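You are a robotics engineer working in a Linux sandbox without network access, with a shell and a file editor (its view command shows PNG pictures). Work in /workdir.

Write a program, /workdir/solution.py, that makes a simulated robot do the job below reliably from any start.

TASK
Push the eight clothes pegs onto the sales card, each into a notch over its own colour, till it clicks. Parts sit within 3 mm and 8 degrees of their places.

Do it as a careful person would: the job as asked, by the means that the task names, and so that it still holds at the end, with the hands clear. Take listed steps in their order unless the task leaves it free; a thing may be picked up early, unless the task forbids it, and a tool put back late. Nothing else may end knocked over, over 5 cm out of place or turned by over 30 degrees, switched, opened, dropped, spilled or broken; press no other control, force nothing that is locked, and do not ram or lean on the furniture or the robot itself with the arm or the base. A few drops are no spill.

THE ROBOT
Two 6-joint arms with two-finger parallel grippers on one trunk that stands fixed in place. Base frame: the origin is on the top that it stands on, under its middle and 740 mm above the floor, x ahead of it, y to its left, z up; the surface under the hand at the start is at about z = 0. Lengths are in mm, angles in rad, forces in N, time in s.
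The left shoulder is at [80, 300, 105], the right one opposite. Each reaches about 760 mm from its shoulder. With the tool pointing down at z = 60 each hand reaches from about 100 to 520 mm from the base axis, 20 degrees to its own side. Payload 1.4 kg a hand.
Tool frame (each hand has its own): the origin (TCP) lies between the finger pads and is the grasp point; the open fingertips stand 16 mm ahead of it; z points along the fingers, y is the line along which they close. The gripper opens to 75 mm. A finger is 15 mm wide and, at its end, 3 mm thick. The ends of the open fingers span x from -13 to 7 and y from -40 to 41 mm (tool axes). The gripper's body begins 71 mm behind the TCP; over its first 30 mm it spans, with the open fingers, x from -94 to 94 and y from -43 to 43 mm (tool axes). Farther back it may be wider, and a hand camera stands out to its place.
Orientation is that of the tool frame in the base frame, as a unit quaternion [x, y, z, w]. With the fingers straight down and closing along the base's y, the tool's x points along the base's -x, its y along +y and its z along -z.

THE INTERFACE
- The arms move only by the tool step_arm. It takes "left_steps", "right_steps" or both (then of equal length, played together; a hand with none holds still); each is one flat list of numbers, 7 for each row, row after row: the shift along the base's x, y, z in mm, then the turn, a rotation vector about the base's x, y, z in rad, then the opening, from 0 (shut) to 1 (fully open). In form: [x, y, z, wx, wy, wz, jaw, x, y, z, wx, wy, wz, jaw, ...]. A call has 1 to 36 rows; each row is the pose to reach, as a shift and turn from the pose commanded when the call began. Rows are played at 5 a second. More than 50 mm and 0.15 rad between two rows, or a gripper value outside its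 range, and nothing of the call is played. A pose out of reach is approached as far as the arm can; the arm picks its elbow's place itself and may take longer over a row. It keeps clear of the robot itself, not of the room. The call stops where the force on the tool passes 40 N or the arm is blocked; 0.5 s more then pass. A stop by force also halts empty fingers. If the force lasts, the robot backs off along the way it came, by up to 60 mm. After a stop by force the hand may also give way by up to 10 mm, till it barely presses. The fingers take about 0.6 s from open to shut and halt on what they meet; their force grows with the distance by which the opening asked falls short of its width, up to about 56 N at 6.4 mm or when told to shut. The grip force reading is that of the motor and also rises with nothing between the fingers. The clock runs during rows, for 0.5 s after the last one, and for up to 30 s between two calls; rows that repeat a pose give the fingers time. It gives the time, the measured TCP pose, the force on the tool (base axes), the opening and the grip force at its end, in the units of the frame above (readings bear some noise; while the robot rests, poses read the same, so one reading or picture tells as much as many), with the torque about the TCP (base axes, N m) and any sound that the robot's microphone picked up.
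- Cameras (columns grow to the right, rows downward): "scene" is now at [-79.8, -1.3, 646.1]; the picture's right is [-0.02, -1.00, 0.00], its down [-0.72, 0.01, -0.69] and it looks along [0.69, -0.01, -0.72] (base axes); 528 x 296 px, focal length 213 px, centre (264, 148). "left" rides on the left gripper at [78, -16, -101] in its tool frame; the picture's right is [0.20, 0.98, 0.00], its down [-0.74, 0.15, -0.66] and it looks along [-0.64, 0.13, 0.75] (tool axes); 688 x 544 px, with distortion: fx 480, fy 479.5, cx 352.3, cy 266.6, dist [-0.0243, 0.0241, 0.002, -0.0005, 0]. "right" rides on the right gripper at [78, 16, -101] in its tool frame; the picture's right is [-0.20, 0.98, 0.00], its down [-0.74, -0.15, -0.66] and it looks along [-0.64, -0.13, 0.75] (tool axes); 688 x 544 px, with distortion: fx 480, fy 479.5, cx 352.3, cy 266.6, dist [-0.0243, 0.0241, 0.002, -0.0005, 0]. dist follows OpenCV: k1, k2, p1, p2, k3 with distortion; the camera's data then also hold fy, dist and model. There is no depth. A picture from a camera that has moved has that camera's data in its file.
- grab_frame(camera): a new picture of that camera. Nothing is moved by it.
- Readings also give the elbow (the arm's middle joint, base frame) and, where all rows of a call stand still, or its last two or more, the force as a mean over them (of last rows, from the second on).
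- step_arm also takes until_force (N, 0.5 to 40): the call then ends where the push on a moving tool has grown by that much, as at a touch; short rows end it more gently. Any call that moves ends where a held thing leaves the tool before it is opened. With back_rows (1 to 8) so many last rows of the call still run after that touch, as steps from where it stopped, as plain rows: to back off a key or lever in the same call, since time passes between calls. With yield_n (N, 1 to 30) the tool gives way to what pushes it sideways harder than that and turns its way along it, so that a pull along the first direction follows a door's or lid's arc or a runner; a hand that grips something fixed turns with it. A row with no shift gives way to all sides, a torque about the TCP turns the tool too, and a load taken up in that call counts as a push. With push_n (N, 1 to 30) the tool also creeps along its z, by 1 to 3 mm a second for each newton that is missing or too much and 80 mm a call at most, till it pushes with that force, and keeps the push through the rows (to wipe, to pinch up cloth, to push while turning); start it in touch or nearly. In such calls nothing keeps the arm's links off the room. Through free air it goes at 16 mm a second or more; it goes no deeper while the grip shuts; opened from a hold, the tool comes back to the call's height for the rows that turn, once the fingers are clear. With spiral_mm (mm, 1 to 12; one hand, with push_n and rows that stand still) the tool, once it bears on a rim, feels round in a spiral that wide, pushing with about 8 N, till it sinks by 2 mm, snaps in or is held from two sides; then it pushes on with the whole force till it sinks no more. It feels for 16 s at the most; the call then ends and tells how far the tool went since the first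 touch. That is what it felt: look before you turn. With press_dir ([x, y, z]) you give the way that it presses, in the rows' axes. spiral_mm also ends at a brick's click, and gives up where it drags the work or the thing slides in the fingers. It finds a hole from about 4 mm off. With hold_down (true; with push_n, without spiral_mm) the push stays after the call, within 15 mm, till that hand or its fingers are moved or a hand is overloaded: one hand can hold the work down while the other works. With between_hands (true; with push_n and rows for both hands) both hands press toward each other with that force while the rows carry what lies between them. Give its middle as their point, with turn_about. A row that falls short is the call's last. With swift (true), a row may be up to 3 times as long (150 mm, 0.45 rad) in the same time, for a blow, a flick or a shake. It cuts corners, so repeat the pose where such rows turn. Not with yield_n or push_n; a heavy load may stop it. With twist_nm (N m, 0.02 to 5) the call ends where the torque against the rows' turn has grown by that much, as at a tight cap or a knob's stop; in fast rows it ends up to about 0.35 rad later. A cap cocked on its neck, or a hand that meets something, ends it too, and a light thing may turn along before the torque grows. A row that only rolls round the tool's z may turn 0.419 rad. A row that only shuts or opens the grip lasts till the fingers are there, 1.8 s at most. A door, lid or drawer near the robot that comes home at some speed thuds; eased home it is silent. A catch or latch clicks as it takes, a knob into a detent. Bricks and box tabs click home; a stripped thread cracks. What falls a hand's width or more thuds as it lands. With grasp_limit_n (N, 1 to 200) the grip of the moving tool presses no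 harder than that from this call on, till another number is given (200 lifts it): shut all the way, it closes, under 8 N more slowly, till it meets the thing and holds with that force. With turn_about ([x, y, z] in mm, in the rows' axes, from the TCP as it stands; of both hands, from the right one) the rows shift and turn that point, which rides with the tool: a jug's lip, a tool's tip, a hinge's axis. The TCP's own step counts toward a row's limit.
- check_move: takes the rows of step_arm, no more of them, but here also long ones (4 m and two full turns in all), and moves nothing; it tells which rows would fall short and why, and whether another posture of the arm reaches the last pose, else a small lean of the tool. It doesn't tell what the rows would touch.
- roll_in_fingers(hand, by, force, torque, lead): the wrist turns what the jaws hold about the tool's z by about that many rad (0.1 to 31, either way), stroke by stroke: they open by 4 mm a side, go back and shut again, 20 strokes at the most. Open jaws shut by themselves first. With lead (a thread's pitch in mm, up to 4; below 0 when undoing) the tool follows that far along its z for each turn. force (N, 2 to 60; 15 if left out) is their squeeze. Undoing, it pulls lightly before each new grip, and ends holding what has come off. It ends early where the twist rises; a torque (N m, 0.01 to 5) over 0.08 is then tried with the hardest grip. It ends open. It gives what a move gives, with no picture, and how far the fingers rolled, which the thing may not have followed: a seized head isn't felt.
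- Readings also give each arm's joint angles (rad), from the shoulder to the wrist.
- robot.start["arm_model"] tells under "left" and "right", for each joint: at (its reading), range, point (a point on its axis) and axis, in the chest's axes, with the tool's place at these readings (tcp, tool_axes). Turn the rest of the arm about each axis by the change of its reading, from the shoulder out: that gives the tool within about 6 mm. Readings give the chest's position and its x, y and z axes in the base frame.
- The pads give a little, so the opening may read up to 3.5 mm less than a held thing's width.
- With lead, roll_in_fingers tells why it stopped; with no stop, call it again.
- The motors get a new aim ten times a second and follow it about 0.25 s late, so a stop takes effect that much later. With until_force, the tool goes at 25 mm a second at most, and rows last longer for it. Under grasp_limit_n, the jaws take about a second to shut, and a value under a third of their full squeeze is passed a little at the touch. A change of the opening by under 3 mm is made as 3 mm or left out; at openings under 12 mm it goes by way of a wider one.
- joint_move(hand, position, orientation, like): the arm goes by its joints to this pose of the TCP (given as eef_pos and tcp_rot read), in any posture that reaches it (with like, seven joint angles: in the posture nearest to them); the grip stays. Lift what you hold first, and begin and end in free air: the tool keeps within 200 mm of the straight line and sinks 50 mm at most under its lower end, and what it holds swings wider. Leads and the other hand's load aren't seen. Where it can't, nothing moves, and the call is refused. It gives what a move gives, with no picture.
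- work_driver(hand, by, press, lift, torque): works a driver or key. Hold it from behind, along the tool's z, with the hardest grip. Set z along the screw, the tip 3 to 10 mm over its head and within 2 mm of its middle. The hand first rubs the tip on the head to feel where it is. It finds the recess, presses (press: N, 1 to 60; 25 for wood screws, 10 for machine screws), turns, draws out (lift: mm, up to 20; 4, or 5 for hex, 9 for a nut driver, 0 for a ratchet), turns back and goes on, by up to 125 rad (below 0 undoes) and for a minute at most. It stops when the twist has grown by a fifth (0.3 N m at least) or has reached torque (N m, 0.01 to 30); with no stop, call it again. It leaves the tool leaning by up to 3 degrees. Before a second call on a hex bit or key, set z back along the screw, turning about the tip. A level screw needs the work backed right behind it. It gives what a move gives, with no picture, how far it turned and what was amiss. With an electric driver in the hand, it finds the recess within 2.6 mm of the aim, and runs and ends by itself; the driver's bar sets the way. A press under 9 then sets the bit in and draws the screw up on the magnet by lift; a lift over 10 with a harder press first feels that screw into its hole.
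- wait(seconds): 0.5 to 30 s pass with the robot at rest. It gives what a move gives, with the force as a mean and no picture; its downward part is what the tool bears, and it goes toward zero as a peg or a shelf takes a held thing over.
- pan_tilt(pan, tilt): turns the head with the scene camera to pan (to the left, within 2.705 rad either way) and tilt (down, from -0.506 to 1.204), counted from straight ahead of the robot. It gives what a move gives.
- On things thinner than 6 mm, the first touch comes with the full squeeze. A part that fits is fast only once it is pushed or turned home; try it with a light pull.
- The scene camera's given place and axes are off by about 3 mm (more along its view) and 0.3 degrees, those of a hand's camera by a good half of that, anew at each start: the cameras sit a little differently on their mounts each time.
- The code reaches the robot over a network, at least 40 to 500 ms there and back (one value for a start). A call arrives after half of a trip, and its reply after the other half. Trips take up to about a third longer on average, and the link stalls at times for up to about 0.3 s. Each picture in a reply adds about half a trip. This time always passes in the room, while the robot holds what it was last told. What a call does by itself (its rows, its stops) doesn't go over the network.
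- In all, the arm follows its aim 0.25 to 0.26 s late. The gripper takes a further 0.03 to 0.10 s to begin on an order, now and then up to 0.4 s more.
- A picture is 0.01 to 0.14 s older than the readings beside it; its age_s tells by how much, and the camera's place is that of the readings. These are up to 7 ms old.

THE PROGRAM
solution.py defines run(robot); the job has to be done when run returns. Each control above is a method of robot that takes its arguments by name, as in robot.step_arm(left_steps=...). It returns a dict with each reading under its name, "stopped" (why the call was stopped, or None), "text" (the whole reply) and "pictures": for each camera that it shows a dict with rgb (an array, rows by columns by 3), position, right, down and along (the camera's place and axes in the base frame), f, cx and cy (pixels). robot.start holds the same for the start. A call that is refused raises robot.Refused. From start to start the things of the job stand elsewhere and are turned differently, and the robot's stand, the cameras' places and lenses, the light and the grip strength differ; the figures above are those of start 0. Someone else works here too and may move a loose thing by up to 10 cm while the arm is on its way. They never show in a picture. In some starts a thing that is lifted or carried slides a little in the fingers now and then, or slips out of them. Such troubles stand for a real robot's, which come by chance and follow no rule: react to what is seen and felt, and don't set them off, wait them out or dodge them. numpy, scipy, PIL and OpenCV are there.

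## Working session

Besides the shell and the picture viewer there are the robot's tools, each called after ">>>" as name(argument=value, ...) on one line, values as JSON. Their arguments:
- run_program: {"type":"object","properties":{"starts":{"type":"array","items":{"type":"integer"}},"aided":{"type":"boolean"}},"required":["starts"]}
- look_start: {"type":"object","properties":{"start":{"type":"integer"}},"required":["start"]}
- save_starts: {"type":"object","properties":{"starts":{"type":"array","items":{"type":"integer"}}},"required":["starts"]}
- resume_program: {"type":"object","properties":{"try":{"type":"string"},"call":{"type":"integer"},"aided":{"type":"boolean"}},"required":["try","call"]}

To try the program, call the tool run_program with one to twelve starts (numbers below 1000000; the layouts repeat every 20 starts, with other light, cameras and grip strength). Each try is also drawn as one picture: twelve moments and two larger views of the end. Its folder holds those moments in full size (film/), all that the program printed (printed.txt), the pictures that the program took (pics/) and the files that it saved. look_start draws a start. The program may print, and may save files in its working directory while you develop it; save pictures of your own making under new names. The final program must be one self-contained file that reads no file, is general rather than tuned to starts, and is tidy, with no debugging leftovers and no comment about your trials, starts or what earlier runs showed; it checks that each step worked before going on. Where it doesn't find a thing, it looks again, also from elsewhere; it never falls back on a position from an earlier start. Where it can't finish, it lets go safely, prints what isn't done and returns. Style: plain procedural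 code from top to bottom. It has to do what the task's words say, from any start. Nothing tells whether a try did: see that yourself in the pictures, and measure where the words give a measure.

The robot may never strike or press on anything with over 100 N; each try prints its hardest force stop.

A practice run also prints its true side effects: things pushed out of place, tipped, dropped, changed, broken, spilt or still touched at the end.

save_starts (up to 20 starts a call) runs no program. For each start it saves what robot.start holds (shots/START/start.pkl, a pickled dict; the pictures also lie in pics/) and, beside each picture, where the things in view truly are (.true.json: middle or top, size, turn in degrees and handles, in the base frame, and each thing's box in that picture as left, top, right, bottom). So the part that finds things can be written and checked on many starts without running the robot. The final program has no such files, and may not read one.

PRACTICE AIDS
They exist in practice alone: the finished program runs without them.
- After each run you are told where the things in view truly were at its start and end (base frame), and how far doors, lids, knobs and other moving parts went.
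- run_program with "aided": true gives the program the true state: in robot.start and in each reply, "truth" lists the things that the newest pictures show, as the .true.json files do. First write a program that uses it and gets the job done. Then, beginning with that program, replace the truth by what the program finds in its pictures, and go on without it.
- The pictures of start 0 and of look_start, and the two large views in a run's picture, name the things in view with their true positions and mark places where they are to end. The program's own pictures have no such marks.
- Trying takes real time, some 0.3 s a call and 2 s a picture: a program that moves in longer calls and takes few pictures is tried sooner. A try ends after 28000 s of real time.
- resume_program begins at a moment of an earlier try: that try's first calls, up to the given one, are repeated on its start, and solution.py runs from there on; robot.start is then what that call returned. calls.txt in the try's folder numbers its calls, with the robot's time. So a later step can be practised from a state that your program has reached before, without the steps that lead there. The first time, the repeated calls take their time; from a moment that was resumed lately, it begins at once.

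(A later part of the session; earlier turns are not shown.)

View /tmp/g.png

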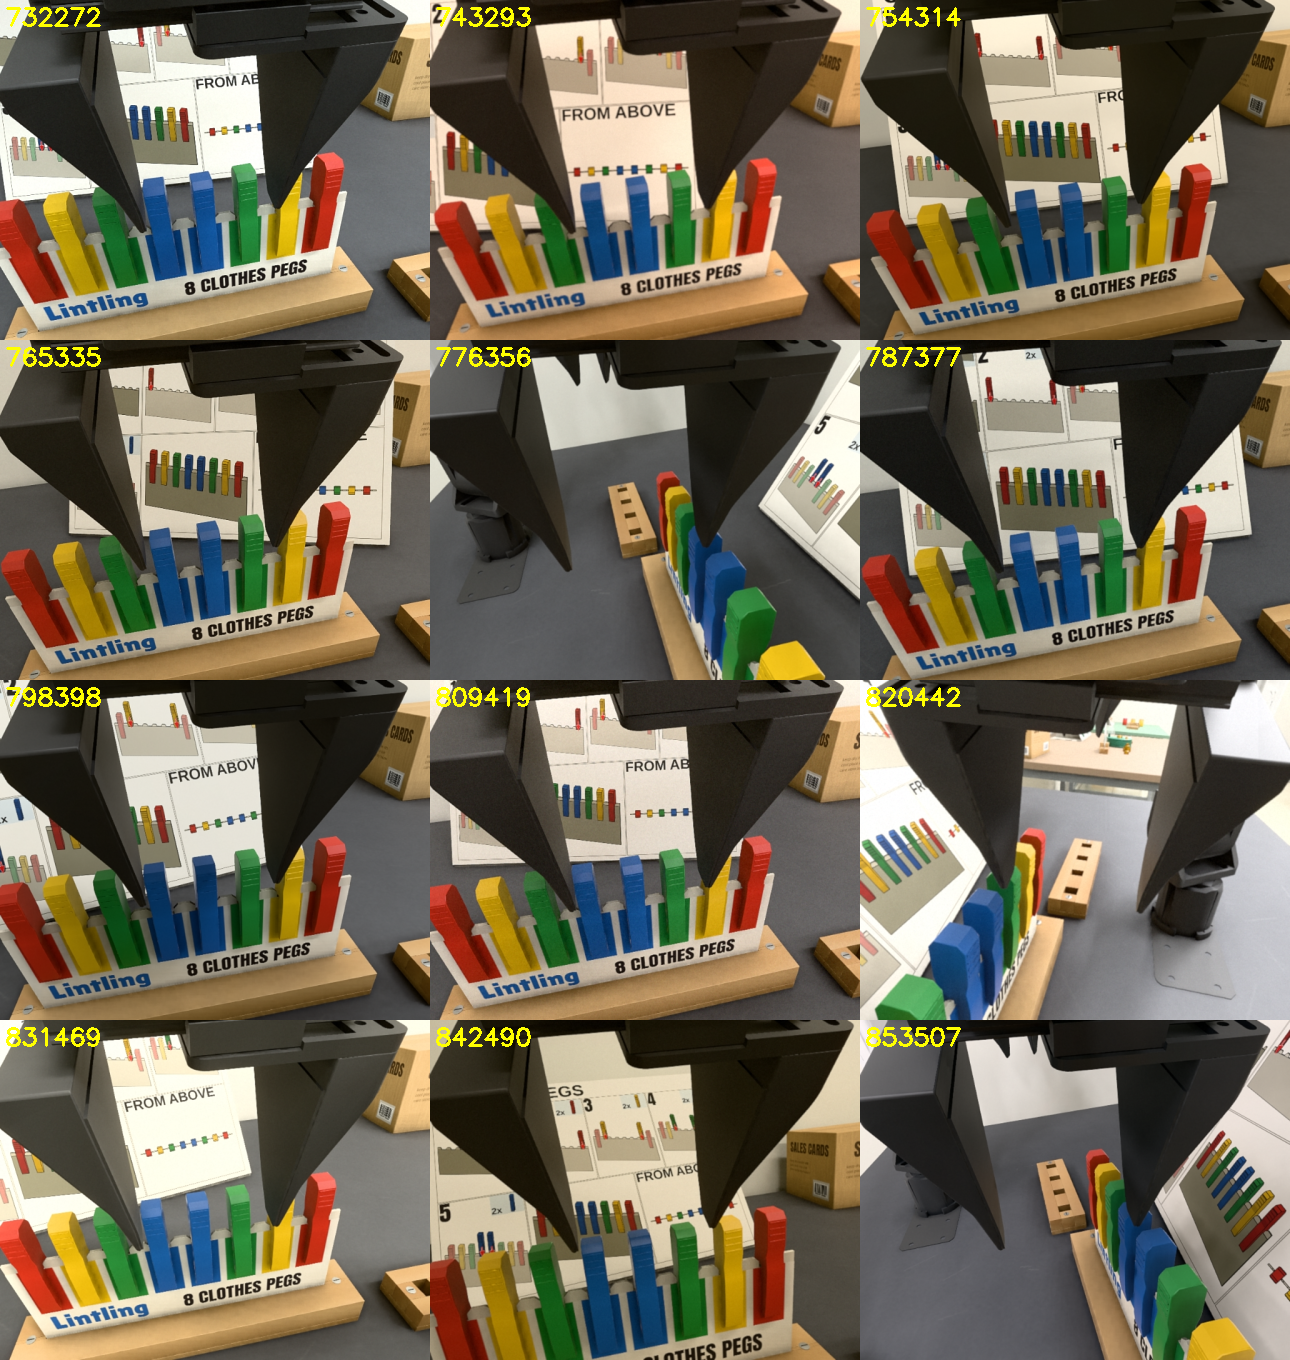

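View /workdir/runs/035_start765335/film.png

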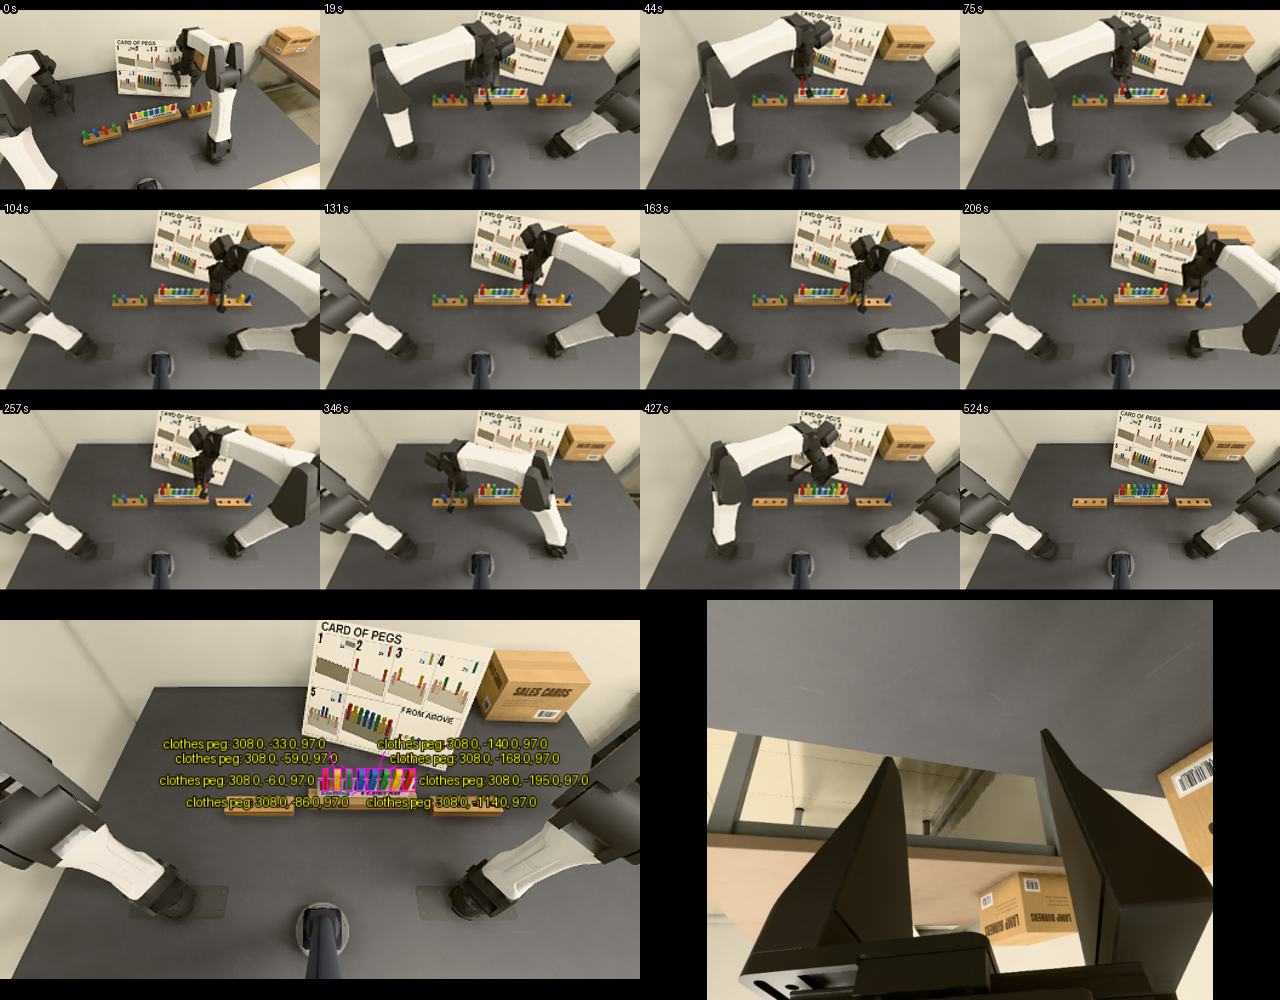

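```bash
cd /workdir; ls runs/035_start776356/film | tail -4
python3 - <<'E'
import glob, cv2, numpy as np
ims=[]
for r in ("034_start600020","034_start677167","035_start776356","035_start820442","035_start853507"):
    im=cv2.imread(f"runs/{r}/film.png")
    t=im[400:590,960:1280]
    t=cv2.resize(t[60:140,80:240],None,fx=4,fy=4,interpolation=cv2.INTER_CUBIC)
    cv2.putText(t,r[9:],(5,25),0,0.8,(0,255,255),2); ims.append(t)
ims.append(np.zeros_like(ims[0]))
cv2.imwrite("/tmp/ends.png",np.vstack([np.hstack(ims[i:i+2]) for i in (0,2,4)]))
E
for d in runs/034_* runs/035_*; do cmp -s solution.py $d/solution.py || echo differs $d; done; echo compared
awk 'length>120' solution.py | wc -l; grep -n -i -E "open\(|truth|note\(|DEV|imwrite|pickle|sleep|debug" solution.py; python3 -m pyflakes solution.py 2>&1 | head
```

```text
08_232s.png
09_287s.png
10_354s.png
11_430s.png
compared
0
89:    """Covariance of a pose, from its standard deviations in turn and shift."""
594:def in_the_open(arm, scene):
618:    if not in_the_open(arm, scene):
python3.13: No module named pyflakes
```

View /tmp/ends.png

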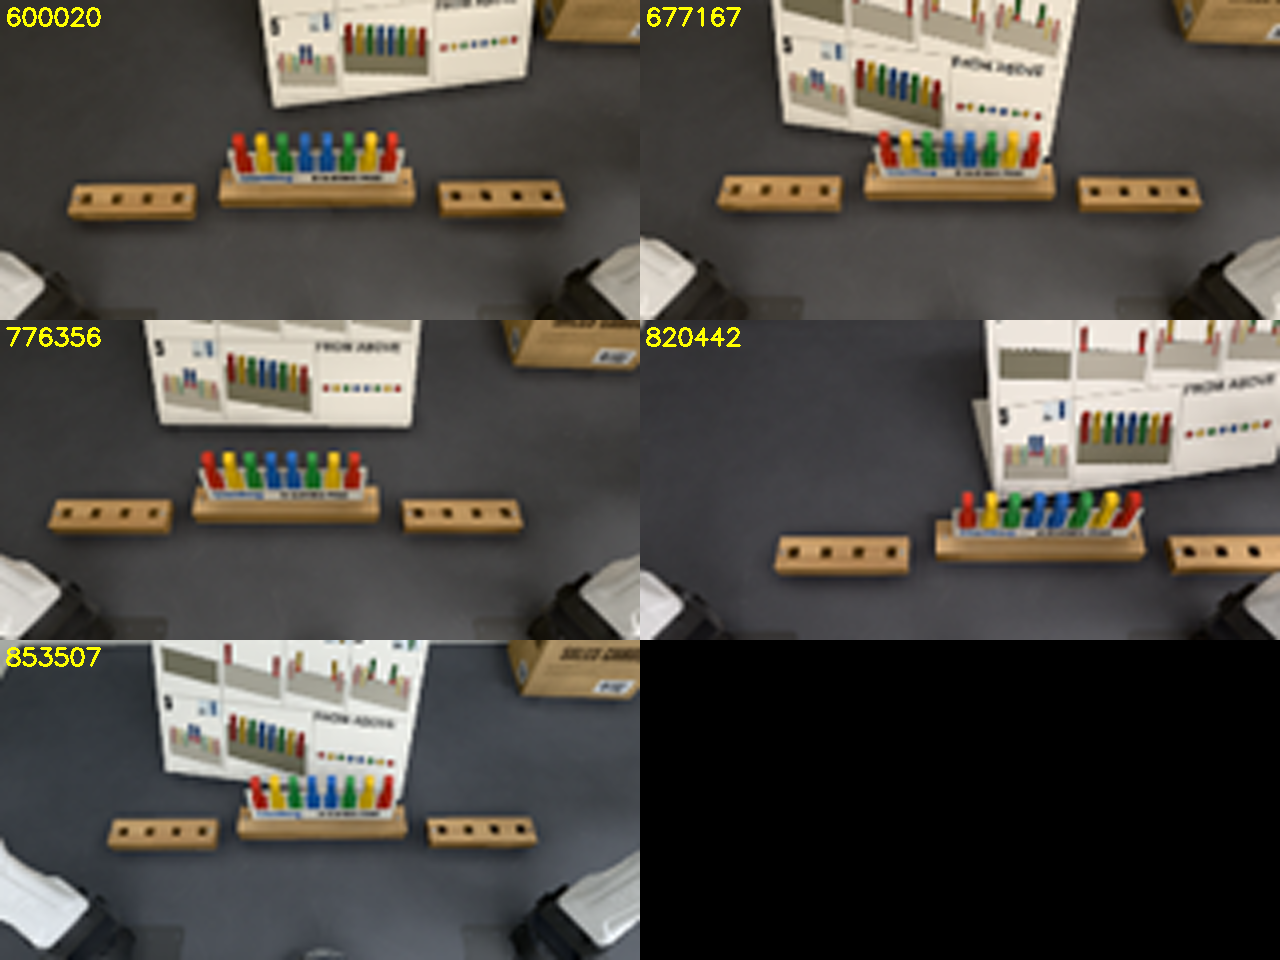

